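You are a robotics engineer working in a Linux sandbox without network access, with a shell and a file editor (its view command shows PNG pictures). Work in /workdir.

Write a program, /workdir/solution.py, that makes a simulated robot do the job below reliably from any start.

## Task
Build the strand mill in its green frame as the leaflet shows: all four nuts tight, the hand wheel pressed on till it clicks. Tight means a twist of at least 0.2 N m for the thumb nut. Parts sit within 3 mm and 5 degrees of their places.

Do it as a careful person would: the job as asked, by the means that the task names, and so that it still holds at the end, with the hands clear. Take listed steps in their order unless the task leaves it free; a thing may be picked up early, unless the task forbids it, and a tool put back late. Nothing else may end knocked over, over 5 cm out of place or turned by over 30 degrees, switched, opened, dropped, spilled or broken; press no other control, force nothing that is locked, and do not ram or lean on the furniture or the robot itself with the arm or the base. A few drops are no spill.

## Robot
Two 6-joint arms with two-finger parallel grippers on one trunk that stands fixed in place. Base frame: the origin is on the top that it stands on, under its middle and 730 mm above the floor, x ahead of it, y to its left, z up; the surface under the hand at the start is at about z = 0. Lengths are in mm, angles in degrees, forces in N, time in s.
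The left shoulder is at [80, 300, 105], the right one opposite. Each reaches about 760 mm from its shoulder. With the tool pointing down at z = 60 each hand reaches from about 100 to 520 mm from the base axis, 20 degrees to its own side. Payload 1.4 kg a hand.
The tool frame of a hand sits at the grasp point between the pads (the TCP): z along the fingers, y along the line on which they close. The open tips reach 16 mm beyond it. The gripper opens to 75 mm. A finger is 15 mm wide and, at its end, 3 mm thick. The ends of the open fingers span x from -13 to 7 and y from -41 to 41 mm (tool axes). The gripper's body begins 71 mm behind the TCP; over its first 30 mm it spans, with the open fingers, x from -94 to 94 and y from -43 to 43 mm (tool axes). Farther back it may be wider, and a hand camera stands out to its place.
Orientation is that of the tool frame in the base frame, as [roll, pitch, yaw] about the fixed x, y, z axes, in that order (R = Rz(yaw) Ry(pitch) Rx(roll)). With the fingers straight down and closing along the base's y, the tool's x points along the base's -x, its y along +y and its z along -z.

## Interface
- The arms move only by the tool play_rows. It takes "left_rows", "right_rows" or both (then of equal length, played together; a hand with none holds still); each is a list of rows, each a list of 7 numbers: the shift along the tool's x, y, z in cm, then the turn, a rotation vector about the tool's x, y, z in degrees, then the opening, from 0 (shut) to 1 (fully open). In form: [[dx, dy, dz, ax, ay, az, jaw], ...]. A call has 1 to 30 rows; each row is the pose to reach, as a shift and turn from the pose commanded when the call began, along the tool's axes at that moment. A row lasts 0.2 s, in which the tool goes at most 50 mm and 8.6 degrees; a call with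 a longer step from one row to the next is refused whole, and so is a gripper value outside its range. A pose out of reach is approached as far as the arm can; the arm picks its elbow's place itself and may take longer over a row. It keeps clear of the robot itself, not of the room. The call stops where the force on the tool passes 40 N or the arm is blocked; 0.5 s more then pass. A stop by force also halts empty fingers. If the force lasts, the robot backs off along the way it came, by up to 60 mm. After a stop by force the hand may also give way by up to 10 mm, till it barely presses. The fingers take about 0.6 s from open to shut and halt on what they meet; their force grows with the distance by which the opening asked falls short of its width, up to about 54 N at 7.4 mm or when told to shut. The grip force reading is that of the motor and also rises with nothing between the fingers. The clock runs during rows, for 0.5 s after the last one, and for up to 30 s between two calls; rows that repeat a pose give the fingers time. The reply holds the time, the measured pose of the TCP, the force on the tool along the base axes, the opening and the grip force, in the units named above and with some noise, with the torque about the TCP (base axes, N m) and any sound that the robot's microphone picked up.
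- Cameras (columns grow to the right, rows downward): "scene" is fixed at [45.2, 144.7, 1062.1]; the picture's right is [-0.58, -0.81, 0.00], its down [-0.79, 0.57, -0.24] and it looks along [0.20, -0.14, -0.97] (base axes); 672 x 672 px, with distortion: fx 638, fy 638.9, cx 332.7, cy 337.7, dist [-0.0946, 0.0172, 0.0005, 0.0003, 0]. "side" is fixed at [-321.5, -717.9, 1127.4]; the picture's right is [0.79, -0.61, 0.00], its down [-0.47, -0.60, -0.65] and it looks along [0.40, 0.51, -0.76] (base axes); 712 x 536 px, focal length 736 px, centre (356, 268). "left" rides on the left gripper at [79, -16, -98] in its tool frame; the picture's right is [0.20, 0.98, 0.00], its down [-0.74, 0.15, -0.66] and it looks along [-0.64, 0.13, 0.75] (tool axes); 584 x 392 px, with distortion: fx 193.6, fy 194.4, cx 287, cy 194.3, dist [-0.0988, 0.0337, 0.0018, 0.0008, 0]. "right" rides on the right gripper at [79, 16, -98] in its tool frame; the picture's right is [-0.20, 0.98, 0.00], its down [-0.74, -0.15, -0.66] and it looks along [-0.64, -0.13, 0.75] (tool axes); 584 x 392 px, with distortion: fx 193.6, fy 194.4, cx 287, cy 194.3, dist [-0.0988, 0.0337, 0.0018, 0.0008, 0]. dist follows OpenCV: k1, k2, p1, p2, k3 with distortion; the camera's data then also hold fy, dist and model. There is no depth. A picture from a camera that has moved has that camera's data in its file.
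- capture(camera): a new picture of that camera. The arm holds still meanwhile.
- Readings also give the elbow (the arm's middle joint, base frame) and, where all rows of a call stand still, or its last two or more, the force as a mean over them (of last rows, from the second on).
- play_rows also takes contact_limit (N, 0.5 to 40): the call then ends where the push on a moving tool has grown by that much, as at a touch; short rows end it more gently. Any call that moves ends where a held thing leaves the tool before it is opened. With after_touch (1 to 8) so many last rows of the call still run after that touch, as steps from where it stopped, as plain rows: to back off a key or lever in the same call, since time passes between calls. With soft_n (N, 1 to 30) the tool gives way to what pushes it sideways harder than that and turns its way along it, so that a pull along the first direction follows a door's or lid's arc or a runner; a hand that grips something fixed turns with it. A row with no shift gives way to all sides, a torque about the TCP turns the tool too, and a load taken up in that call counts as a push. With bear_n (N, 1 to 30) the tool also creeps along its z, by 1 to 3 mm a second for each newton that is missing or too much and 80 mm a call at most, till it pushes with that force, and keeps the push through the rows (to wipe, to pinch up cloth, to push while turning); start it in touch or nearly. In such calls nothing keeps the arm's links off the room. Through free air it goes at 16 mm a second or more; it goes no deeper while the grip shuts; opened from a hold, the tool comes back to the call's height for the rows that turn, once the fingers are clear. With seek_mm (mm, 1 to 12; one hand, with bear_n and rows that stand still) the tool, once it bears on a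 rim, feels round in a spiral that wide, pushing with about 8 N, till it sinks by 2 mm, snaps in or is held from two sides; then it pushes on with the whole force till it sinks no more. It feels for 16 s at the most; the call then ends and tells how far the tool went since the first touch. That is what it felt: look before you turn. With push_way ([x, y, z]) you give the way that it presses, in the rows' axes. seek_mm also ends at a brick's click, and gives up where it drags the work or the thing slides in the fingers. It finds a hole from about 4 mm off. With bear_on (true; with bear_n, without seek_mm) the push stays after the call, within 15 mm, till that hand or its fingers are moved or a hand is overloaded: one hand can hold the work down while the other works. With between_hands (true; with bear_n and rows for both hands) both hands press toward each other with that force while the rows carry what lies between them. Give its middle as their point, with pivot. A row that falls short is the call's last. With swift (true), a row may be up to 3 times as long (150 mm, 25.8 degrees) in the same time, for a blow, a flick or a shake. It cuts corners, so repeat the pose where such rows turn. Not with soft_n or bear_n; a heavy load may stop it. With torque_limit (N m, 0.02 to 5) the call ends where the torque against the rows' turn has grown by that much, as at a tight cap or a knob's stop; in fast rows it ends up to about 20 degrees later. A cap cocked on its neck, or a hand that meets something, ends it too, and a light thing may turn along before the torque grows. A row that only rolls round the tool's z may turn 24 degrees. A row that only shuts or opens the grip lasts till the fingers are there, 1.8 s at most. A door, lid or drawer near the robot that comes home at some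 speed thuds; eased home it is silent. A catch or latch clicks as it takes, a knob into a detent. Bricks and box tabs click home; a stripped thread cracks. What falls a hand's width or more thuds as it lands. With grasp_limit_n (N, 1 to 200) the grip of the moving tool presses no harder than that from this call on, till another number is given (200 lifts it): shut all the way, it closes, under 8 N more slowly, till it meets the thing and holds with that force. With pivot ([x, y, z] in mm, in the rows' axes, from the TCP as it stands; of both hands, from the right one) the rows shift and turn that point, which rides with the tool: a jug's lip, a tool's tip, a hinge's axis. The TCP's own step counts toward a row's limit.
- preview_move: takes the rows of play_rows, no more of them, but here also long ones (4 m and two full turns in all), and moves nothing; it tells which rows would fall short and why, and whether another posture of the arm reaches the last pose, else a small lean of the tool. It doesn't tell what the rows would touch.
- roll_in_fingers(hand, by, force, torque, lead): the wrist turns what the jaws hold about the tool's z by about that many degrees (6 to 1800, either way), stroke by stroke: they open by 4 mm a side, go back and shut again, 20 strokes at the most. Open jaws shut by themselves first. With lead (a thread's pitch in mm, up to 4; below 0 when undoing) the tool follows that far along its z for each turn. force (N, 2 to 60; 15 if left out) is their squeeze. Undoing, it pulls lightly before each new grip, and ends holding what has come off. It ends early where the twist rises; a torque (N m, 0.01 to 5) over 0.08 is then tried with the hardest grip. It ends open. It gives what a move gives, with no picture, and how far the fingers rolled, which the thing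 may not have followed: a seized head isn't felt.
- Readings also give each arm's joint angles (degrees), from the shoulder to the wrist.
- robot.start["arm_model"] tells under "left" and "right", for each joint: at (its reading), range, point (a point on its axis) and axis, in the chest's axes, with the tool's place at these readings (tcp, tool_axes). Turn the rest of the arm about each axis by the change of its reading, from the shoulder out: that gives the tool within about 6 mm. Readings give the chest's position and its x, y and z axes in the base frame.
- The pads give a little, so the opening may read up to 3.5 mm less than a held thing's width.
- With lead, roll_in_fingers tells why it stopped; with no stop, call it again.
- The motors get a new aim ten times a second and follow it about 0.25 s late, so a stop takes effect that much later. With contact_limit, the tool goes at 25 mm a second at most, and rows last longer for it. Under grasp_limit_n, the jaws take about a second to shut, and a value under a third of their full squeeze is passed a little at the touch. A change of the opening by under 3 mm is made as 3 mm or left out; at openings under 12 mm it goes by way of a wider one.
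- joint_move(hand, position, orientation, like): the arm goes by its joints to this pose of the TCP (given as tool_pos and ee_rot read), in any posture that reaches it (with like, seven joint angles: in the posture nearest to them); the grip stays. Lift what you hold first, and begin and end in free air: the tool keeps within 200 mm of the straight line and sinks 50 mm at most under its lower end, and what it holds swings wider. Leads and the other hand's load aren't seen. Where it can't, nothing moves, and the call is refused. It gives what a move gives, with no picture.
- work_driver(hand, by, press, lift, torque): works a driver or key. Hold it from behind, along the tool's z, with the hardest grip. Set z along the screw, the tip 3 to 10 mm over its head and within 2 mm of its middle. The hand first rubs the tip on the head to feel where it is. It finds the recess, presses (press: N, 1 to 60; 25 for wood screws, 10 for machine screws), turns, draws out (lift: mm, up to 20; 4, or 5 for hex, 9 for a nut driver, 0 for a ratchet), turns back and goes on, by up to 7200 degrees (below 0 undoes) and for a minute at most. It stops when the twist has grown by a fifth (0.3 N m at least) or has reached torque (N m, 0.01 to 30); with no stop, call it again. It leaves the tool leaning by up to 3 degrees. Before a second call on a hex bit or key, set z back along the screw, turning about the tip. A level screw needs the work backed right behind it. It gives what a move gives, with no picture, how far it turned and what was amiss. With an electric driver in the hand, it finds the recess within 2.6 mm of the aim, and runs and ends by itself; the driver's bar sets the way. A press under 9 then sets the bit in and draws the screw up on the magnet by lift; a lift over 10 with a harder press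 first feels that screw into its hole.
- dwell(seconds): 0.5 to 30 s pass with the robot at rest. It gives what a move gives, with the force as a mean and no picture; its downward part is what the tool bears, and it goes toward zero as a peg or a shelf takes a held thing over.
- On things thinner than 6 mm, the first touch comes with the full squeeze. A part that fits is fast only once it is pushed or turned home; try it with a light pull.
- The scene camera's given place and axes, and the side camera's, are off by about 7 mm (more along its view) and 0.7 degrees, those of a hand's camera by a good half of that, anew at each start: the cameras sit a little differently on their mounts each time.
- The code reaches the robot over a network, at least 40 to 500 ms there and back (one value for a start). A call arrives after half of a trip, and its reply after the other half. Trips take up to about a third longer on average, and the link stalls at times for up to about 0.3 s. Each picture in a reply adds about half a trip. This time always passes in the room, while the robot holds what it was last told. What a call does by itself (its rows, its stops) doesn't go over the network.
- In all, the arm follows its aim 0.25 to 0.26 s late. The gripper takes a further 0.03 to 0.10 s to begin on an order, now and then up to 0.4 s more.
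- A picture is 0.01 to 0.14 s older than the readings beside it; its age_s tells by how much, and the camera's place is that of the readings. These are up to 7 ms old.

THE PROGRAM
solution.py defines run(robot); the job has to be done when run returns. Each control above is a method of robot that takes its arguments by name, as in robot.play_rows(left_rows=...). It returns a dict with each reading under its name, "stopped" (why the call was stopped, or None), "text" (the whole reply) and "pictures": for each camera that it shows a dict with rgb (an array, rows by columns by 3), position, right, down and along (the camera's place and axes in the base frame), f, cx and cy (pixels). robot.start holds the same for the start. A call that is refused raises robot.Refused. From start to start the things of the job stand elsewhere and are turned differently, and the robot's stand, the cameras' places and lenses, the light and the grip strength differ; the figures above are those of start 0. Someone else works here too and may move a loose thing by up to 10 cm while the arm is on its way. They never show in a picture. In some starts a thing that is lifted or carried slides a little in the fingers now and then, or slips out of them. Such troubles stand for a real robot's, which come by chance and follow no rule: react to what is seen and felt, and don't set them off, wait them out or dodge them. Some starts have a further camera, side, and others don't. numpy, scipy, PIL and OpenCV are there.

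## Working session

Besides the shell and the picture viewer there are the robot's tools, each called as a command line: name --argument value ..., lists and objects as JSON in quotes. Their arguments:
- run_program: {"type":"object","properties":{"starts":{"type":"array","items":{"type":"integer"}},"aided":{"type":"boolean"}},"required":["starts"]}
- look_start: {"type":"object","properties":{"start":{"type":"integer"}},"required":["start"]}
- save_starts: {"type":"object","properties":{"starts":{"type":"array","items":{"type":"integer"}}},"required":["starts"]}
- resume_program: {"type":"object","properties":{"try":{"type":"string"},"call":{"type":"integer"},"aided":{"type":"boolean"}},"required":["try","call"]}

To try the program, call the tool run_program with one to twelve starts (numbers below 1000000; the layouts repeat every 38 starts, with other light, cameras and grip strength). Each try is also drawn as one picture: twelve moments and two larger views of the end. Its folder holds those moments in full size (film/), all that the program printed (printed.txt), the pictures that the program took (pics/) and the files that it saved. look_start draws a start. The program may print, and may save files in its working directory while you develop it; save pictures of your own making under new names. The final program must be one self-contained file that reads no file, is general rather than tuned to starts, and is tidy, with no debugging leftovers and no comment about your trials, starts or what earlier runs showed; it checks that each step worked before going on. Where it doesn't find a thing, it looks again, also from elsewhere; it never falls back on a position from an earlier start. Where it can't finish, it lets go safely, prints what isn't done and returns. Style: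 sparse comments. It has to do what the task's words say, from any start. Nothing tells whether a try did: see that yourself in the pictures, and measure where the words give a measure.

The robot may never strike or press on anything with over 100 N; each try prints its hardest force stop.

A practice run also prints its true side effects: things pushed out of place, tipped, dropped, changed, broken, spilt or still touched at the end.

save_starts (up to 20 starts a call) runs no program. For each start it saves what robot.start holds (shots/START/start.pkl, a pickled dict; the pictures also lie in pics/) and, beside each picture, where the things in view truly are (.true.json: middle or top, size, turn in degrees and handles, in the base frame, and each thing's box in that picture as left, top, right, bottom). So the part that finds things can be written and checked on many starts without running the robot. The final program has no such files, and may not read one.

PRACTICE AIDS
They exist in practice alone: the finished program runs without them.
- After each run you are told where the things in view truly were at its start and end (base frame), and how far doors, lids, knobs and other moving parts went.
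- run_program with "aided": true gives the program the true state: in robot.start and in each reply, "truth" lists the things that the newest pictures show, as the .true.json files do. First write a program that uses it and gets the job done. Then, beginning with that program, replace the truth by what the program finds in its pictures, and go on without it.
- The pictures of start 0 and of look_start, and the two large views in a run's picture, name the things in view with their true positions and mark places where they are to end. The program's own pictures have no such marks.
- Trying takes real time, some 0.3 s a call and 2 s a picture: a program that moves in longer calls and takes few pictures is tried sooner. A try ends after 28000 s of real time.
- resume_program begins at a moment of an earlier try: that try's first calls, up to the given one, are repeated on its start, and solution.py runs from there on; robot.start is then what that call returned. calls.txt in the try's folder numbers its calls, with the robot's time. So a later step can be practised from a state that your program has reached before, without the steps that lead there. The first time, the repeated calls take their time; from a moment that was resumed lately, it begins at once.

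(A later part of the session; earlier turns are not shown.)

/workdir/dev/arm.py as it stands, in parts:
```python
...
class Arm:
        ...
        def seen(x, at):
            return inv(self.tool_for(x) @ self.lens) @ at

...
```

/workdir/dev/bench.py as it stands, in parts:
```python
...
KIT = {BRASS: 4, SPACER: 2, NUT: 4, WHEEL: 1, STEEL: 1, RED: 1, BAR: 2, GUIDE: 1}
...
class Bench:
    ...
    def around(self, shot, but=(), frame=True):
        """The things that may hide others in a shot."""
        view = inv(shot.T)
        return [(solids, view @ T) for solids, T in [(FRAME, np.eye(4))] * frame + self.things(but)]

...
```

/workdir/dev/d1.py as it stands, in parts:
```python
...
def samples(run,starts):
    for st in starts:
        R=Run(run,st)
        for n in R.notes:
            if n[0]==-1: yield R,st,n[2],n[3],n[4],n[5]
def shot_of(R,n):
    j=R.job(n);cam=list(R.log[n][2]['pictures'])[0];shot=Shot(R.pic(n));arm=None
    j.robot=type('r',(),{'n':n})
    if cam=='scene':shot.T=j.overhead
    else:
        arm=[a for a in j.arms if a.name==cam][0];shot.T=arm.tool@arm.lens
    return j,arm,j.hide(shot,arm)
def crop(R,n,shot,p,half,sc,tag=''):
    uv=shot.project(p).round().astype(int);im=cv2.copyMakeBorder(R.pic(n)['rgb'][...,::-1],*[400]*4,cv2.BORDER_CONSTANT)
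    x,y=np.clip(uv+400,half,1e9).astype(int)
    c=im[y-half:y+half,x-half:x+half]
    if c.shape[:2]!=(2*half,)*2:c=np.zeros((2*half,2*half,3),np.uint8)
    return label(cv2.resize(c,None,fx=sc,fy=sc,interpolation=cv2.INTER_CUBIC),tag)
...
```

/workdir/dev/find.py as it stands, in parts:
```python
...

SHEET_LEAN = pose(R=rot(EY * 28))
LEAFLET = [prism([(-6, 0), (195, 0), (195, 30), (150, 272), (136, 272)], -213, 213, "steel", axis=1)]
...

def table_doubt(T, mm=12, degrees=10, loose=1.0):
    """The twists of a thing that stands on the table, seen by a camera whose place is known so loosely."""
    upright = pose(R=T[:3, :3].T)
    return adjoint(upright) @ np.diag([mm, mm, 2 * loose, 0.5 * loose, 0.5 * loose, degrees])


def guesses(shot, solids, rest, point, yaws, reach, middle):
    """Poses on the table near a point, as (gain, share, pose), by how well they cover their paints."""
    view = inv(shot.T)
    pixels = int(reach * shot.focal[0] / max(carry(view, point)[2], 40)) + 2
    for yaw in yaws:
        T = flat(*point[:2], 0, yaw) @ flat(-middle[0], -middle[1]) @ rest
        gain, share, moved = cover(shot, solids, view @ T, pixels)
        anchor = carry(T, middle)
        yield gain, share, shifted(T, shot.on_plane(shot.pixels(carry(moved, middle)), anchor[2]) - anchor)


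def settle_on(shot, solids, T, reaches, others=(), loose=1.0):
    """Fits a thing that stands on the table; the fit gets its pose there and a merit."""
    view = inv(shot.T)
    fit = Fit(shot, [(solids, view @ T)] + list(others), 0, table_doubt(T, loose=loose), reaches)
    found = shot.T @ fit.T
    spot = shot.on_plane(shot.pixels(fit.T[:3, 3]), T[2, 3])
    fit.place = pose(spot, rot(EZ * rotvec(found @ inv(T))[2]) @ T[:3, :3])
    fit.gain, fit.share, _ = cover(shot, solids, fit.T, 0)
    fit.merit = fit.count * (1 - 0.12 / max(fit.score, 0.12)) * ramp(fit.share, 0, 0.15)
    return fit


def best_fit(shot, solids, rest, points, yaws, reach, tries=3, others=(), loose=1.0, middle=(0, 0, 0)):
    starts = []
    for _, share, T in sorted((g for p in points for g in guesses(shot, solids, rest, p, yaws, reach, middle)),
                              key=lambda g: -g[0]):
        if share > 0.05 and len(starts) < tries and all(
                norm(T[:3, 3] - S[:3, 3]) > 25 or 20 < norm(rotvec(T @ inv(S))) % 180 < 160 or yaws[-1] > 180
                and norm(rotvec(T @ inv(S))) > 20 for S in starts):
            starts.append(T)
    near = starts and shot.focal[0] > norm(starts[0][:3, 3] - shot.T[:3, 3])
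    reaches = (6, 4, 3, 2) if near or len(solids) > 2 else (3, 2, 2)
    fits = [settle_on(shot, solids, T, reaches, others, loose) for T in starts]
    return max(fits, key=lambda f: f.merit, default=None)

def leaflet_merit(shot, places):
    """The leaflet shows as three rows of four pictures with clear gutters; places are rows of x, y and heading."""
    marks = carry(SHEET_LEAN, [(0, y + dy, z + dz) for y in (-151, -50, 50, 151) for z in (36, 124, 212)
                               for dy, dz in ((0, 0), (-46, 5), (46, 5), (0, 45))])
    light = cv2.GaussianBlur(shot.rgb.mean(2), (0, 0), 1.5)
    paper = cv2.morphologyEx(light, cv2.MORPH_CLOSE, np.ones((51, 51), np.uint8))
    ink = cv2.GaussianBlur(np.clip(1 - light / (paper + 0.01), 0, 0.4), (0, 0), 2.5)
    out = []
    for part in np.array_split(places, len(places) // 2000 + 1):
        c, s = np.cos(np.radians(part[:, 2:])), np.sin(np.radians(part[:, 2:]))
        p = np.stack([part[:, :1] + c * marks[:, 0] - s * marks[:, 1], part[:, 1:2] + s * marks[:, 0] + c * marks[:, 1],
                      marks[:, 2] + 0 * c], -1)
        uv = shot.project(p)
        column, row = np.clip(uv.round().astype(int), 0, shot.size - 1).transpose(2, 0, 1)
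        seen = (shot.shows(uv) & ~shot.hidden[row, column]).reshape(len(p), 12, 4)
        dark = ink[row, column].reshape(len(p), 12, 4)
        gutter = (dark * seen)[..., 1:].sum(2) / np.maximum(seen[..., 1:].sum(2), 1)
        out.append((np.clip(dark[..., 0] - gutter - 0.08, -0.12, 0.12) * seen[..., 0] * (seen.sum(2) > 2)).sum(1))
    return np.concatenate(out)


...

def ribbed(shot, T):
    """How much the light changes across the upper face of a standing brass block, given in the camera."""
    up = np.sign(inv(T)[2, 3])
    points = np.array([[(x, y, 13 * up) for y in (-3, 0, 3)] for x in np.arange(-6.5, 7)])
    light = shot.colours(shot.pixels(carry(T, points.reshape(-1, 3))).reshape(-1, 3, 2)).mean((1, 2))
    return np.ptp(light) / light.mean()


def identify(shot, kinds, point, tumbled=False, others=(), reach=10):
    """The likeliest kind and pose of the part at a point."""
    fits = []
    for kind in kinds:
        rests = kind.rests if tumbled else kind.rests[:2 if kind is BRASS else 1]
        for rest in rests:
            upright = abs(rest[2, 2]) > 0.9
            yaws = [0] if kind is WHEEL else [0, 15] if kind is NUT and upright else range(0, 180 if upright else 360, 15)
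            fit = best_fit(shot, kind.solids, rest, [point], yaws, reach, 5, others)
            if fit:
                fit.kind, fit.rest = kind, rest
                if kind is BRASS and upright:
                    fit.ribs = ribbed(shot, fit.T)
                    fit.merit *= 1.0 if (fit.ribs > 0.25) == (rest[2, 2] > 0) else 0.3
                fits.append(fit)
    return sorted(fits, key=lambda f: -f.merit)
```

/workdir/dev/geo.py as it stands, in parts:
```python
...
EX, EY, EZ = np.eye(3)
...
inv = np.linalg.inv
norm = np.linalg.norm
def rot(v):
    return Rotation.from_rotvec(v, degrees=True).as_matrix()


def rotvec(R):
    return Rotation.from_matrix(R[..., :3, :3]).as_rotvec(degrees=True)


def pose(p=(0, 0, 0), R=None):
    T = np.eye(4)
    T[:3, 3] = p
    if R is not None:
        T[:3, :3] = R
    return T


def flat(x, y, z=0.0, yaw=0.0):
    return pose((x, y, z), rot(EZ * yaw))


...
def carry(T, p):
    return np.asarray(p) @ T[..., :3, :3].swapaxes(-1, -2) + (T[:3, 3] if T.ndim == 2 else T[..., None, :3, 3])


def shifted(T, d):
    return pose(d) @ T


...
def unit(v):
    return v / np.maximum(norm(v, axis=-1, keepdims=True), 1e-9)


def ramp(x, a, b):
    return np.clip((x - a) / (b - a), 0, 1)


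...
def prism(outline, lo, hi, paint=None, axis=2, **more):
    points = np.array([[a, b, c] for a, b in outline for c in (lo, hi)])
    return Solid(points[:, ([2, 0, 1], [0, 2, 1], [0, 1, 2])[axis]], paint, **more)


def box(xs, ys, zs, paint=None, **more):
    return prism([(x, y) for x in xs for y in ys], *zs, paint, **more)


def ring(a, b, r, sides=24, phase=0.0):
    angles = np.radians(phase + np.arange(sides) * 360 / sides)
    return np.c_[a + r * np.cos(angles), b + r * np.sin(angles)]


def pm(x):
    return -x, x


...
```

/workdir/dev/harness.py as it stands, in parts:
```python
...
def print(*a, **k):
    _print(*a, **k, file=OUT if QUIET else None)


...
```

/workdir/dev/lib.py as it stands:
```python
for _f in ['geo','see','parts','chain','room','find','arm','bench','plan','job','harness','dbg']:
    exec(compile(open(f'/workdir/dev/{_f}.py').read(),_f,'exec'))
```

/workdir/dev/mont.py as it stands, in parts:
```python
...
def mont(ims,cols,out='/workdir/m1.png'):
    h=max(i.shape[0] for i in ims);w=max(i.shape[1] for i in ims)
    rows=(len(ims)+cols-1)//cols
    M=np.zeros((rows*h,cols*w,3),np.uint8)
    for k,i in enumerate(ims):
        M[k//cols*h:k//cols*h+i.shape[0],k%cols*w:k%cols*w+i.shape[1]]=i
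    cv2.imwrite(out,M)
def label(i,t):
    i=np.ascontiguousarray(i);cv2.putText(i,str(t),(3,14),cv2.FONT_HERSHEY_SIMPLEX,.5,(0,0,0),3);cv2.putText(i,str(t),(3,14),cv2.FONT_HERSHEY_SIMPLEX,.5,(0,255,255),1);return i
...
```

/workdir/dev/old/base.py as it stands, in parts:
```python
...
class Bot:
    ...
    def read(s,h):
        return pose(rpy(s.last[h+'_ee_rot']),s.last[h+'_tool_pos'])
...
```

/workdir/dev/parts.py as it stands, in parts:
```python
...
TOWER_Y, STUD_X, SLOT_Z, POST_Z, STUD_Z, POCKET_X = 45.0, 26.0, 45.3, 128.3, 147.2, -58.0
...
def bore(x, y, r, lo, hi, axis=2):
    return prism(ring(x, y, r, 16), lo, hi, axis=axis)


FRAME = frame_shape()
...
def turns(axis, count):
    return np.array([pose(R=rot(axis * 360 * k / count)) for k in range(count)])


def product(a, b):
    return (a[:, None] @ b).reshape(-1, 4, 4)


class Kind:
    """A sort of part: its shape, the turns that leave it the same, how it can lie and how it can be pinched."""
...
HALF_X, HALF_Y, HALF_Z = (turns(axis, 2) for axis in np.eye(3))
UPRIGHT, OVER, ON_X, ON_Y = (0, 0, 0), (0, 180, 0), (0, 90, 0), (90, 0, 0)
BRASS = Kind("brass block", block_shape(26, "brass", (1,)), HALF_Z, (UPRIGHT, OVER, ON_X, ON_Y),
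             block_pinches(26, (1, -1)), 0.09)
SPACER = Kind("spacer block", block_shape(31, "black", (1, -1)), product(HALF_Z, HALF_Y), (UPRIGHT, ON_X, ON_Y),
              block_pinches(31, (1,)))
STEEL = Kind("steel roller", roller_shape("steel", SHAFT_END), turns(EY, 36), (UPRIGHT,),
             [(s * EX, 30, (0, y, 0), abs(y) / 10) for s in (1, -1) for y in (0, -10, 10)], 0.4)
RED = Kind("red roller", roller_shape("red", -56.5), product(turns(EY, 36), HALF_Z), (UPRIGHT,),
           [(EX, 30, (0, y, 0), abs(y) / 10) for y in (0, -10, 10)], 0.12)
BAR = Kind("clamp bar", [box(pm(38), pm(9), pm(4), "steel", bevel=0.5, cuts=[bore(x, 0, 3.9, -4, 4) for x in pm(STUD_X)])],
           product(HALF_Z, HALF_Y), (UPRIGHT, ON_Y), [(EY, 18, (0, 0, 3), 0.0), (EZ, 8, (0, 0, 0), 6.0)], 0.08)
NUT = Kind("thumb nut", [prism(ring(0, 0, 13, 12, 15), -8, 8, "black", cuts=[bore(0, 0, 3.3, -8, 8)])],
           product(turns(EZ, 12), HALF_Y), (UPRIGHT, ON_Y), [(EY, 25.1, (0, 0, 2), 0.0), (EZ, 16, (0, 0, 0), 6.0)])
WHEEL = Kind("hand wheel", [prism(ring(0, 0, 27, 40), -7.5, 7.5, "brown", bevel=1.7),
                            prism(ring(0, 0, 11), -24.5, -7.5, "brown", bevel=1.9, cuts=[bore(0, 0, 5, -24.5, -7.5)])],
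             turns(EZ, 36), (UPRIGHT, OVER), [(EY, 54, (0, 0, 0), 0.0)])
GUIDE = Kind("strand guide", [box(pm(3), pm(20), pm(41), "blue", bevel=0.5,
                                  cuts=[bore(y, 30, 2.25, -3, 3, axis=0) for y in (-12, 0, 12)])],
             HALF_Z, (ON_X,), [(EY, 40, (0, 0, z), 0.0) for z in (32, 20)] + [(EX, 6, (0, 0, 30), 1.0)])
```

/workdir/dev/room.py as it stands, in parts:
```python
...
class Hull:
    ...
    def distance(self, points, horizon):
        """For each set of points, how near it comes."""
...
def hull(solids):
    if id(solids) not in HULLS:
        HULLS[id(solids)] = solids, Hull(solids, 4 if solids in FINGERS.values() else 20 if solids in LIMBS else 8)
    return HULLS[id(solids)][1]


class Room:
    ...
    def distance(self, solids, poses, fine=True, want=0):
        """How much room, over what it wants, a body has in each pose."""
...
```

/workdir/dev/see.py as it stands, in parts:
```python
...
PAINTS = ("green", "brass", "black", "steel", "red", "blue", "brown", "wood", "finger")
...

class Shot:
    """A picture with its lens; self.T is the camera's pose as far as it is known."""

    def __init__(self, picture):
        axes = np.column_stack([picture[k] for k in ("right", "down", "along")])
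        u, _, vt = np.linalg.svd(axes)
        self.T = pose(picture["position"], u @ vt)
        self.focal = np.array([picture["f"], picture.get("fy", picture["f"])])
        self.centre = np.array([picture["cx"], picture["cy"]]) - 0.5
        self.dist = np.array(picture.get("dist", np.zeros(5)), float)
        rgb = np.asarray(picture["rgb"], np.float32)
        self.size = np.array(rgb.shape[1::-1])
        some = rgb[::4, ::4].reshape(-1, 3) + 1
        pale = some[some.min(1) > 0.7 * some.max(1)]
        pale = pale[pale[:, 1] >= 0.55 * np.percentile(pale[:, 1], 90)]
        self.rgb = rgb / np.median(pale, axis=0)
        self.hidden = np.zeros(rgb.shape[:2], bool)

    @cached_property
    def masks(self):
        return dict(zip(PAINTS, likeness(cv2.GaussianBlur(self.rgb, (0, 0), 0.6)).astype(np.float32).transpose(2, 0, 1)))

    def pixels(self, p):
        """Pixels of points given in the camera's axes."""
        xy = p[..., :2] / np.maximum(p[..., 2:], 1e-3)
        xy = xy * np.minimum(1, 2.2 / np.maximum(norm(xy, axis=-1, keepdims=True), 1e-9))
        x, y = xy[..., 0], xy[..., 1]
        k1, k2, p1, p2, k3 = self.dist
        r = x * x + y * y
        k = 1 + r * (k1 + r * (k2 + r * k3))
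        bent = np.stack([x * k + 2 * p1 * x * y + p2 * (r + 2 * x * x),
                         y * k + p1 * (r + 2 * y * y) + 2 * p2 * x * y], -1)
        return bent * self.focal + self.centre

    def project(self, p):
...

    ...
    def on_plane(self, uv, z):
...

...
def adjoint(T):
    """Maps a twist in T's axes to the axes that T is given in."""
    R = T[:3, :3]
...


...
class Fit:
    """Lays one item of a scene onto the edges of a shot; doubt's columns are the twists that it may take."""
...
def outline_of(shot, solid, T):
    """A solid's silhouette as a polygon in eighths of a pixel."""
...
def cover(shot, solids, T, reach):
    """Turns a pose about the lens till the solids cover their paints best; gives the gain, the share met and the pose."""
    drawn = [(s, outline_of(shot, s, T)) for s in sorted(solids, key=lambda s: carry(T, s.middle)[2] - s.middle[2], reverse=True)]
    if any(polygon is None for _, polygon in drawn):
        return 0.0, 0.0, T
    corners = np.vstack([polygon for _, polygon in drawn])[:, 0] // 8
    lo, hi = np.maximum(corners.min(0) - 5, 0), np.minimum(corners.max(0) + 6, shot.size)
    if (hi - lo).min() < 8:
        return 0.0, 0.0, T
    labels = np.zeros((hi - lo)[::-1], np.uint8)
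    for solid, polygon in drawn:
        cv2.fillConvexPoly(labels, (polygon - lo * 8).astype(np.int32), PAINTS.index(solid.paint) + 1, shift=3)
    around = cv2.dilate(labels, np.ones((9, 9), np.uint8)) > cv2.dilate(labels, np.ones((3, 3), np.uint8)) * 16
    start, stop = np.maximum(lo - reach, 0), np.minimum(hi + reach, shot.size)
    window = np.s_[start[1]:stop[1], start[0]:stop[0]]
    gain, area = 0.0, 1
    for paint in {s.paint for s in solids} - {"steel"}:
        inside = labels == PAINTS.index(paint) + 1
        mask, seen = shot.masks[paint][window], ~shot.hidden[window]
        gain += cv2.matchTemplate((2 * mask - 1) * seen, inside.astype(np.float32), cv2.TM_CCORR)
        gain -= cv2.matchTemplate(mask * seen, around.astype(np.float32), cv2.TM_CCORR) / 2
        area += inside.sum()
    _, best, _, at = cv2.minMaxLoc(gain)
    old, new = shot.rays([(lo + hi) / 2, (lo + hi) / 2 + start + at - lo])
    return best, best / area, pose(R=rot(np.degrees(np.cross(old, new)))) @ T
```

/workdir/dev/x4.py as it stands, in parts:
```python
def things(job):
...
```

View /workdir/m1.png

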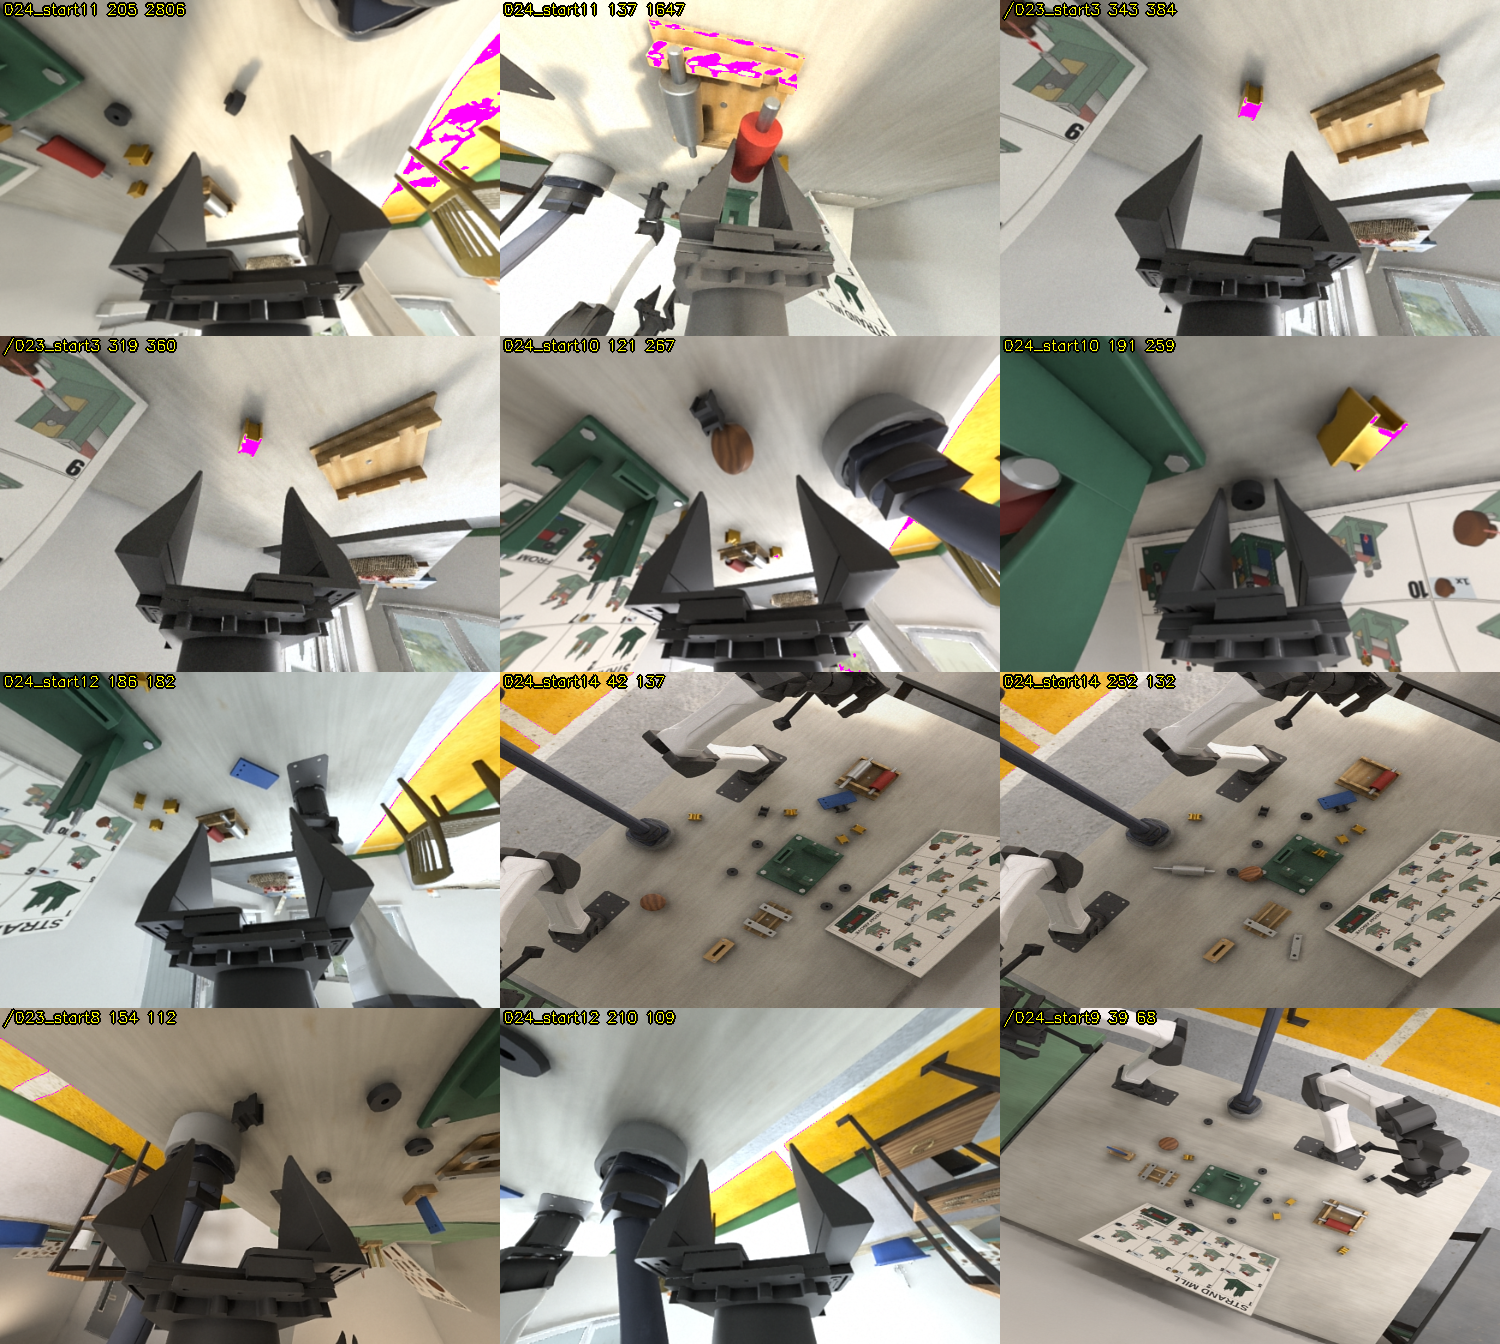

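```bash
cd /workdir/dev; cp -r /workdir/dev /workdir/dev_bak1; python3 - <<'E'
s=open('see.py').read()
s=s.replace('''class Shot:
    """A picture''','''def edge_field(image):
    """The direction of the edge at each pixel as a doubled angle, with a strength of up to 1."""
    down, across = np.gradient(np.log(cv2.GaussianBlur(image, (0, 0), 0.9) + 0.1), axis=(0, 1))
    field = (across + 1j * down) ** 2
    field /= np.abs(field) + 0.02 ** 2
    return np.dstack([field.real, field.imag]).astype(np.float32)


class Shot:
    """A picture''')
s=s.replace('''    def pixels(self, p):''','''    @cached_property
    def edges(self):
        return edge_field(self.rgb.mean(2))

    def pixels(self, p):''')
old=s[s.index("    gain, area = 0.0, 1\n"):s.index("    _, best, _, at")]
new='''    gain, area, seen = 0.0, 1, ~shot.hidden[window]
    paints = {s.paint for s in solids} - {"steel"}
    for paint in paints:
        inside = labels == PAINTS.index(paint) + 1
        mask = shot.masks[paint][window]
        gain += cv2.matchTemplate((2 * mask - 1) * seen, inside.astype(np.float32), cv2.TM_CCORR)
        gain -= cv2.matchTemplate(mask * seen, around.astype(np.float32), cv2.TM_CCORR) / 2
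        area += inside.sum()
    if not paints:
        for cut in solids[0].cuts:
            cv2.fillConvexPoly(labels, (outline_of(shot, cut, T) - lo * 8).astype(np.int32), 0, shift=3)
        edges = edge_field(1 + 0.2 * (labels > 0))
        gain = cv2.matchTemplate(shot.edges[window] * seen[..., None], edges, cv2.TM_CCORR)
        area += (edges ** 2).sum()
'''
s=s.replace(old,new)
s=s.replace('"""Turns a pose about the lens till the solids cover their paints best; gives the gain, the share met and the pose."""','"""Turns a pose about the lens till the solids cover their paints (bare steel: their edges) best.\n    Gives the gain, the share met and the pose."""')
s=s.replace("    if any(polygon is None for _, polygon in drawn):\n        return 0.0, 0.0, T","    if T[2, 3] < 25 or any(polygon is None for _, polygon in drawn):\n        return 0.0, 0.0, T")
open('see.py','w').write(s)

s=open('parts.py').read()
old=s[s.index('BAR = Kind'):]
new='''BAR = Kind("clamp bar", [box(pm(38), pm(9), pm(4), "steel", bevel=0.5, cuts=[bore(x, 0, 3.9, -4, 4) for x in pm(STUD_X)])],
           product(HALF_Z, HALF_Y), (UPRIGHT, ON_Y),
           [(EY, 18, (0, 0, 3), 0.0), (EY, 18, (0, 0, 5.5), 4.0), (EZ, 8, (0, 4, 0), 6.0)], 0.08)
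NUT = Kind("thumb nut", [prism(ring(0, 0, 13, 12, 15), -3, 8, "black", cuts=[bore(0, 0, 3.3, -3, 8)]),
                         prism(ring(0, 0, 7, 16), -8, -3, "black", cuts=[bore(0, 0, 3.3, -8, -3)])],
           turns(EZ, 12), (UPRIGHT, (42, 0, 0), ON_Y, OVER), [(EY, 25.1, (0, 0, 2), 0.0)])
WHEEL = Kind("hand wheel", [prism(ring(0, 0, 27, 40), -7.5, 7.5, "brown", bevel=1.7),
                            prism(ring(0, 0, 11), -24.5, -7.5, "brown", bevel=1.9, cuts=[bore(0, 0, 5, -24.5, -7.5)])],
             turns(EZ, 36), (UPRIGHT, (46, 0, 0), ON_Y, OVER), [(EY, 54, (0, 0, 0), 0.0)])
GUIDE = Kind("strand guide", [box(pm(3), pm(20), pm(41), "blue", bevel=0.5,
                                  cuts=[bore(y, 30, 2.25, -3, 3, axis=0) for y in (-12, 0, 12)])],
             HALF_Z, (ON_X,), [(EY, 40, (x, 0, z), x) for x in (0, 4.5, 6.5) for z in (32, 20)] + [(EX, 6, (0, 0, 30), 1.0)])
'''
s=s.replace(old,new)
open('parts.py','w').write(s)

s=open('find.py').read()
old=s[s.index("def table_doubt"):s.index("def leaflet_merit")]
new='''def table_doubt(T, mm=12, degrees=10, loose=1.0):
    """The twists of a thing that stands on the table, or that may be so much looser in its height and tilt."""
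    upright = pose(R=T[:3, :3].T)
    return adjoint(upright) @ np.diag([mm, mm, min(2 * loose, 8), 0.5 * loose, 0.5 * loose, degrees])


def guesses(shot, solids, rest, point, yaws, reach, middle=(0, 0, 0)):
    """Level poses near the ray to a point, as (gain, share, pose), by how well they cover their paints."""
    view = inv(shot.T)
    point = shot.on_plane(shot.project(point), carry(rest, middle)[2])
    pixels = int(reach * shot.focal[0] / max(carry(view, point)[2], 40)) + 2
    for yaw in yaws:
        T = flat(*point[:2], 0, yaw) @ flat(-middle[0], -middle[1]) @ rest
        gain, share, moved = cover(shot, solids, view @ T, pixels)
        anchor = carry(T, middle)
        yield gain, share, shifted(T, shot.on_plane(shot.pixels(carry(moved, middle)), anchor[2]) - anchor)


def settle_on(shot, solids, T, reaches, others=(), loose=1.0):
    """Fits a thing that stands level, or lies askew; the fit gets its pose and a merit."""
    fit = Fit(shot, [(solids, inv(shot.T) @ T)] + list(others), 0, table_doubt(T, loose=loose), reaches)
    fit.place, fit.askew = shot.T @ fit.T, loose == ASKEW
    if not fit.askew:
        spot = shot.on_plane(shot.pixels(fit.T[:3, 3]), T[2, 3])
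        fit.place = pose(spot, rot(EZ * rotvec(fit.place @ inv(T))[2]) @ T[:3, :3])
    fit.gain, fit.share, _ = cover(shot, solids, fit.T, 0)
    fit.merit = fit.count * (1 - 0.12 / max(fit.score, 0.12)) * ramp(fit.share, 0, 0.15) * (0.85 if fit.askew else 1)
    return fit


def best_fit(shot, solids, rest, points, yaws, reach, tries=3, others=(), loose=1.0, middle=(0, 0, 0)):
    starts = []
    for _, share, T in sorted((g for p in points for g in guesses(shot, solids, rest, p, yaws, reach, middle)),
                              key=lambda g: -g[0]):
        if share > 0.05 and len(starts) < tries and all(
                norm(T[:3, 3] - S[:3, 3]) > 25 or 20 < norm(rotvec(T @ inv(S))) % 180 < 160 or yaws[-1] > 180
                and norm(rotvec(T @ inv(S))) > 20 for S in starts):
            starts.append(T)
    near = starts and shot.focal[0] > 0.7 * norm(starts[0][:3, 3] - shot.T[:3, 3])
    reaches = (6, 4, 3, 2) if near or len(solids) > 2 else (3, 2, 2)
    fits = [settle_on(shot, solids, T, (8,) * (loose == ASKEW) + reaches, others, loose) for T in starts]
    return max(fits, key=lambda f: f.merit, default=None)


'''
s=s.replace(old,new)
s=s.replace("SHEET_LEAN =","ASKEW = 20.0\nSHEET_LEAN =")
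old=s[s.index("SORTS = "):s.index("def ribbed")]
new='''SORTS = (("brass", 13, 4, 22), ("black", 12, 5, 22), ("brown", 25, 10, 36), ("red", 15, 7, 22), ("blue", 5, 8, 28),
         ("steel", 8, 0, 0))


def busy_spots(shot, z, allowed, count=14):
    """Places on the plane z with the most edges round them that nothing known accounts for."""
    busy = cv2.GaussianBlur(norm(shot.edges, axis=2) ** 3 * ~shot.hidden, (0, 0), 8)
    rows, columns = np.nonzero((busy == cv2.dilate(busy, np.ones((9, 9)))) & (busy > 0.04))
    out = []
    for point in shot.on_plane(np.c_[columns, rows], z)[np.argsort(-busy[rows, columns])]:
        if len(out) < count and allowed(point) and all(norm(point - p) > 30 for p in out):
            out.append(point)
    return out


'''
s=s.replace(old,new)
old=s[s.index("def identify"):]
new='''def identify(shot, kinds, point, others, reach, tumbled=False, propped=False, hunches=()):
    """Fits of the part at a point, the likeliest first. It may have tumbled, be propped up, or lie near a hunch."""
    fits = []
    for kind in kinds:
        usual = 2 if kind is BRASS else 1
        size = norm(kind.corners, axis=1).max()
        ways = [(rest, 1.0, 1.0 if k < usual else 0.9) for k, rest in enumerate(kind.rests) if tumbled or k < usual]
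        ways += [(shifted(rest, EZ * 11), ASKEW, odds) for rest, _, odds in ways if propped]
        for rest, loose, odds in ways:
            upright = abs(rest[2, 2]) > 0.9
            yaws = [0] if kind is WHEEL and upright else [0, 15] if kind is NUT and upright else range(
                0, 180 if upright and kind is not STEEL else 360, 15 if size < 35 else 10)
            fits.append((kind, odds, best_fit(shot, kind.solids, rest, [point], yaws, reach, 4, others, loose)))
        for T in (T for other, T in hunches if other is kind):
            if norm(np.cross(T[:3, 3] - shot.T[:3, 3], unit(point - shot.T[:3, 3]))) < reach + size:
                T = shot.T @ cover(shot, kind.solids, inv(shot.T) @ T, 8)[2]
                fits.append((kind, 1.1, settle_on(shot, kind.solids, T, (6, 4, 3, 2), others, ASKEW)))
    for kind, odds, fit in fits:
        if fit:
            fit.kind, fit.merit = kind, fit.merit * odds
            if kind is BRASS and abs(fit.place[2, 2]) > 0.9:
                fit.ribs = ribbed(shot, fit.T)
                fit.merit *= 1.0 if (fit.ribs > 0.25) == (fit.place[2, 2] > 0) else 0.3
    return sorted((fit for _, _, fit in fits if fit), key=lambda f: -f.merit)
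'''
s=s.replace(old,new)
open('find.py','w').write(s)
E
cat > d2.py <<'E'
exec(open('/workdir/dev/d1.py').read().split("if __name__")[0])
KN={'brass':BRASS,'spacer':SPACER,'steel':STEEL,'red':RED,'clamp':BAR,'nut':NUT,'wheel':WHEEL,'guide':GUIDE}
def over(R,n,shot,fit,p,tag,half=64,sc=1.5):
    im=crop(R,n,shot,p,half,sc)
    if fit is not None and len(fit.outline.points):
        o=shot.project(p).round()-half
        for q,t in zip((shot.pixels(carry(fit.T,fit.outline.points))-o+.5)*sc-.5,getattr(fit.outline,'trust',np.ones(999))):
            cv2.circle(im,tuple(int(x) for x in q*16),7,(0,255,255) if t>.05 else (255,0,255),-1,cv2.LINE_AA,4)
    return label(im,tag)
ims=[]
for R,st,word,tr,ns,(name,at,p) in samples(24,range(9,15)):
    if word not in sys.argv[1:] or not tr:continue
    kind=KN[word];print(st,word,p.round(),tr[0]['tilt'],tr[0]['foot_top_z'])
    for n in ns:
        j,arm,shot=shot_of(R,n);t=time.time()
        kinds=[k for k in KIT if k.paint==kind.paint]
        hunches=[(k,T@U) for h,T in j.holders.items() for k,U in h.parts]+[(s.kind,s.out(s.T,5.7*(s.kind is NUT))) for step in j.steps for s in step]
        near=min(hull(s).distance(carry(inv(T),p)[None],99) for s,T in [(FRAME,np.eye(4))]+j.things())
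        fits=identify(shot,kinds,p,j.around(shot),25,True,near<norm(kind.corners,axis=1).max()+5,hunches)
        print('   ',n,'%.1fs'%(time.time()-t),' | '.join('%s%s m%.0f s%.2f h%.2f z%.0f t%.0f'%(f.kind.name[:3],'*'*f.askew,f.merit,f.score,f.share,f.place[2,3],np.degrees(np.arccos(np.clip(f.place[2,1 if f.kind in(STEEL,RED) else 2],-1,1)))) for f in fits[:3]))
        if n in ns[:2]:ims.append(over(R,n,shot,fits[0] if fits else None,p,f'{st} {n} {word}',64 if arm else 48,1.5 if arm else 2))
    if len(ns)<2:ims.append(ims[-1]*0)
mont(ims,8)
E
python3 d2.py steel clamp
```

```text
9 clamp [42. 31. 16.] 0 [12.0, 20.0]
    83 0.9s cla* m22 s0.51 h0.88 z20 t64 | cla* m22 s0.51 h0.89 z12 t6 | cla m15 s0.47 h0.32 z9 t90
9 clamp [ 11.  53. 133.] 0 [129.0, 137.0]
    112 0.7s cla* m50 s0.79 h0.92 z129 t8 | cla* m14 s0.64 h0.82 z15 t0 | ste* m3 s0.19 h0.07 z26 t90
9 steel [ 56. 132.  15.] 91 [-7.0, 38.0]
    183 0.7s cla* m7 s0.25 h0.49 z20 t85 | cla m5 s0.20 h0.50 z9 t90 | ste m4 s0.15 h0.70 z15 t90
    185 1.3s ste* m1 s0.13 h0.41 z10 t87 | cla* m1 s0.13 h0.57 z17 t99 | ste m0 s0.05 h0.35 z15 t90
    187 1.4s ste m0 s0.08 h0.48 z15 t90 | ste* m0 s0.07 h0.44 z11 t90 | cla m0 s0.06 h0.35 z4 t0
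    189 1.5s ste m0 s0.03 h0.30 z15 t90 | ste* m0 s0.05 h0.35 z27 t90 | cla m0 s0.05 h0.34 z4 t0
10 clamp [  18. -221.   18.] 0 [14.0, 22.0]
    67 0.9s cla* m29 s0.49 h0.67 z17 t20 | cla* m26 s0.56 h0.59 z21 t71 | cla* m26 s0.48 h0.67 z13 t20
    69 1.4s cla* m66 s0.57 h0.64 z17 t0 | cla* m52 s0.55 h0.67 z16 t1 | cla m18 s0.38 h0.77 z4 t0
    71 1.6s cla* m56 s0.52 h0.49 z18 t1 | cla* m52 s0.52 h0.49 z17 t1 | cla m19 s0.35 h0.30 z9 t90
    73 1.7s cla m78 s0.50 h0.72 z4 t0 | cla* m74 s0.48 h0.70 z19 t9 | cla* m66 s0.48 h0.70 z19 t9
10 clamp [ 125. -175.    4.] 0 [0.0, 8.0]
    92 0.8s cla m7 s0.20 h0.60 z4 t0 | cla* m7 s0.22 h0.62 z13 t12 | cla* m2 s0.15 h0.36 z20 t92
    94 1.4s cla m15 s0.24 h0.64 z4 t0 | cla* m13 s0.24 h0.63 z6 t2 | cla* m4 s0.15 h0.53 z22 t89
    96 1.6s cla m14 s0.21 h0.61 z4 t0 | cla* m8 s0.17 h0.47 z14 t5 | ste m0 s0.02 h0.21 z15 t90
    98 1.6s cla m12 s0.19 h0.51 z4 t0 | ste m0 s0.02 h0.23 z15 t90 | ste* m0 s0.02 h0.16 z30 t89
10 steel [-91. 320.  25.] 90 [7.0, 43.0]
    173 0.9s ste m31 s0.37 h0.50 z15 t90 | ste* m29 s0.36 h0.55 z23 t92 | ste* m27 s0.31 h0.53 z21 t92
    175 1.4s ste* m58 s0.36 h0.64 z24 t90 | ste* m52 s0.36 h0.64 z24 t90 | ste m50 s0.33 h0.66 z15 t90
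    177 1.4s ste* m43 s0.33 h0.78 z21 t88 | ste m41 s0.32 h0.82 z15 t90 | ste* m40 s0.34 h0.78 z21 t88
    179 1.7s ste* m67 s0.36 h0.71 z25 t90 | ste m64 s0.34 h0.58 z15 t90 | ste* m62 s0.37 h0.71 z25 t90
11 clamp [  19. -149.   18.] 0 [14.0, 22.0]
    69 1.0s cla* m20 s0.36 h0.69 z16 t20 | cla* m16 s0.54 h0.58 z17 t16 | cla* m2 s0.24 h0.38 z20 t102
    71 1.3s cla* m32 s0.56 h0.72 z16 t1 | cla* m28 s0.56 h0.72 z16 t1 | cla* m16 s0.43 h0.11 z21 t89
    73 1.5s cla* m29 s0.47 h0.56 z16 t3 | cla* m26 s0.47 h0.58 z16 t3 | ste m0 s0.04 h0.22 z15 t90
    75 1.7s cla* m35 s0.55 h0.66 z17 t3 | cla* m32 s0.55 h0.69 z15 t3 | ste m0 s0.03 h0.22 z15 t90
11 clamp [ -73. -126.    4.] 0 [0.0, 8.0]
    95 0.8s cla m9 s0.21 h0.76 z4 t0 | cla* m6 s0.19 h0.36 z15 t10 | cla* m4 s0.18 h0.41 z20 t95
    97 1.4s cla* m19 s0.32 h0.19 z21 t92 | cla m19 s0.29 h0.18 z4 t0 | cla* m17 s0.28 h0.16 z15 t4
    99 1.3s cla m21 s0.24 h0.56 z4 t0 | ste* m16 s0.18 h0.19 z38 t88 | cla* m8 s0.18 h0.63 z6 t15
    101 1.6s cla m14 s0.20 h0.47 z4 t0 | cla* m5 s0.15 h0.31 z23 t9 | ste* m0 s0.12 h0.22 z37 t92
11 steel [-89. 333.  25.] 90 [7.0, 43.0]
    165 0.9s ste* m73 s0.62 h0.65 z22 t90 | ste m70 s0.73 h0.68 z15 t90 | ste* m56 s0.58 h0.51 z19 t91
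    167 1.3s ste m127 s0.62 h0.65 z15 t90 | ste* m123 s0.64 h0.65 z25 t89 | ste* m114 s0.64 h0.66 z25 t89
    169 1.3s ste m127 s0.64 h0.72 z15 t90 | ste* m117 s0.71 h0.73 z26 t88 | ste* m114 s0.67 h0.72 z26 t88
    171 1.4s ste m159 s0.62 h0.75 z15 t90 | ste* m142 s0.68 h0.74 z26 t90 | ste* m129 s0.68 h0.74 z26 t90
13 clamp [  24. -185.   18.] 0 [14.0, 22.0]
    68 0.8s cla* m30 s0.60 h0.54 z13 t20 | cla* m28 s0.56 h0.57 z21 t68 | cla m16 s0.40 h0.32 z9 t90
    70 1.3s cla* m48 s0.57 h0.55 z16 t2 | cla* m26 s0.50 h0.45 z17 t1 | cla m17 s0.37 h0.57 z4 t0
    72 1.3s cla* m42 s0.48 h0.56 z24 t71 | cla* m29 s0.45 h0.77 z9 t18 | cla m20 s0.34 h0.58 z4 t0
    74 1.5s cla* m57 s0.49 h0.67 z19 t10 | cla* m40 s0.53 h0.67 z18 t2 | cla m23 s0.31 h0.61 z4 t0
13 clamp [-22. -16.  21.] 90 [12.0, 30.0]
    93 0.8s cla* m31 s0.78 h0.45 z13 t7 | cla m24 s0.67 h0.41 z9 t90 | ste* m23 s0.35 h0.28 z26 t93
    95 1.0s ste* m21 s0.27 h0.28 z71 t91 | cla* m10 s0.34 h0.13 z17 t11 | cla m2 s0.41 h0.24 z4 t0
    97 0.9s cla m5 s0.65 h0.16 z9 t90 | cla* m2 s0.27 h0.14 z18 t1 | cla* m2 s0.30 h0.25 z21 t89
    99 1.0s cla m7 s0.62 h0.15 z9 t90 | cla* m7 s0.35 h0.30 z22 t89 | cla* m5 s0.40 h0.13 z14 t3
13 steel [ 16. 220.  15.] 90 [-3.0, 34.0]
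    170 0.8s cla* m6 s0.21 h0.39 z21 t100 | cla m3 s0.15 h0.51 z9 t90 | cla* m2 s0.15 h0.54 z15 t11
    172 1.3s cla* m7 s0.18 h0.52 z19 t89 | cla m2 s0.14 h0.52 z9 t90 | cla* m0 s0.12 h0.66 z2 t29
    174 1.4s cla* m6 s0.16 h0.50 z20 t89 | cla m1 s0.13 h0.52 z9 t90 | ste m0 s0.03 h0.40 z15 t90
    176 1.5s ste m9 s0.15 h0.53 z15 t90 | cla m0 s0.12 h0.55 z4 t0 | ste* m0 s0.05 h0.29 z21 t88
14 clamp [  32. -212.   18.] 0 [14.0, 22.0]
    66 0.8s cla* m39 s0.71 h0.98 z12 t3 | cla* m39 s0.72 h0.96 z14 t2 | cla m33 s0.58 h0.89 z4 t0
    68 1.4s cla* m20 s0.43 h0.59 z17 t6 | cla* m4 s0.16 h0.45 z15 t92 | ste m0 s0.04 h0.02 z15 t90
    70 1.4s cla* m50 s0.51 h0.63 z18 t1 | cla* m46 s0.51 h0.62 z17 t1 | cla* m14 s0.38 h0.50 z19 t1
    72 1.4s cla* m6 s0.18 h0.43 z17 t89 | cla* m2 s0.17 h0.55 z18 t2 | ste m0 s0.02 h0.00 z15 t90
14 clamp [ 129. -217.    4.] 180 [0.0, 8.0]
    93 0.4s cla m11 s0.22 h0.81 z4 t0 | ste m0 s0.04 h0.33 z15 t90 | cla m0 s0.07 h0.42 z9 t90
    95 0.6s cla m6 s0.16 h0.50 z4 t0 | ste m0 s0.01 h0.19 z15 t90 | cla m0 s0.08 h0.37 z9 t90
    97 0.8s cla m6 s0.15 h0.54 z4 t0 | cla* m2 s0.13 h0.44 z19 t2 | ste m0 s0.01 h0.29 z15 t90
    99 0.8s cla m6 s0.17 h0.52 z4 t0 | ste m0 s0.01 h0.21 z15 t90 | ste* m0 s0.00 h0.00 z71 t90
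14 steel [-205. -157.   15.] 90 [-2.0, 32.0]
    168 0.4s ste m0 s0.12 h0.61 z15 t90 | cla m0 s0.04 h0.56 z4 t0 | cla m0 s0.11 h0.62 z9 t90
    170 0.6s ste m0 s0.07 h0.67 z15 t90 | cla m0 s0.07 h0.64 z4 t0 | cla m0 s0.06 h0.65 z9 t90
    172 0.6s ste m0 s0.06 h0.55 z15 t90 | cla m0 s0.06 h0.64 z4 t0 | cla m0 s0.05 h0.62 z9 t90
    174 0.7s ste m0 s0.05 h0.63 z15 t90 | cla m0 s0.05 h0.61 z4 t0 | cla m0 s0.05 h0.60 z9 t90
```

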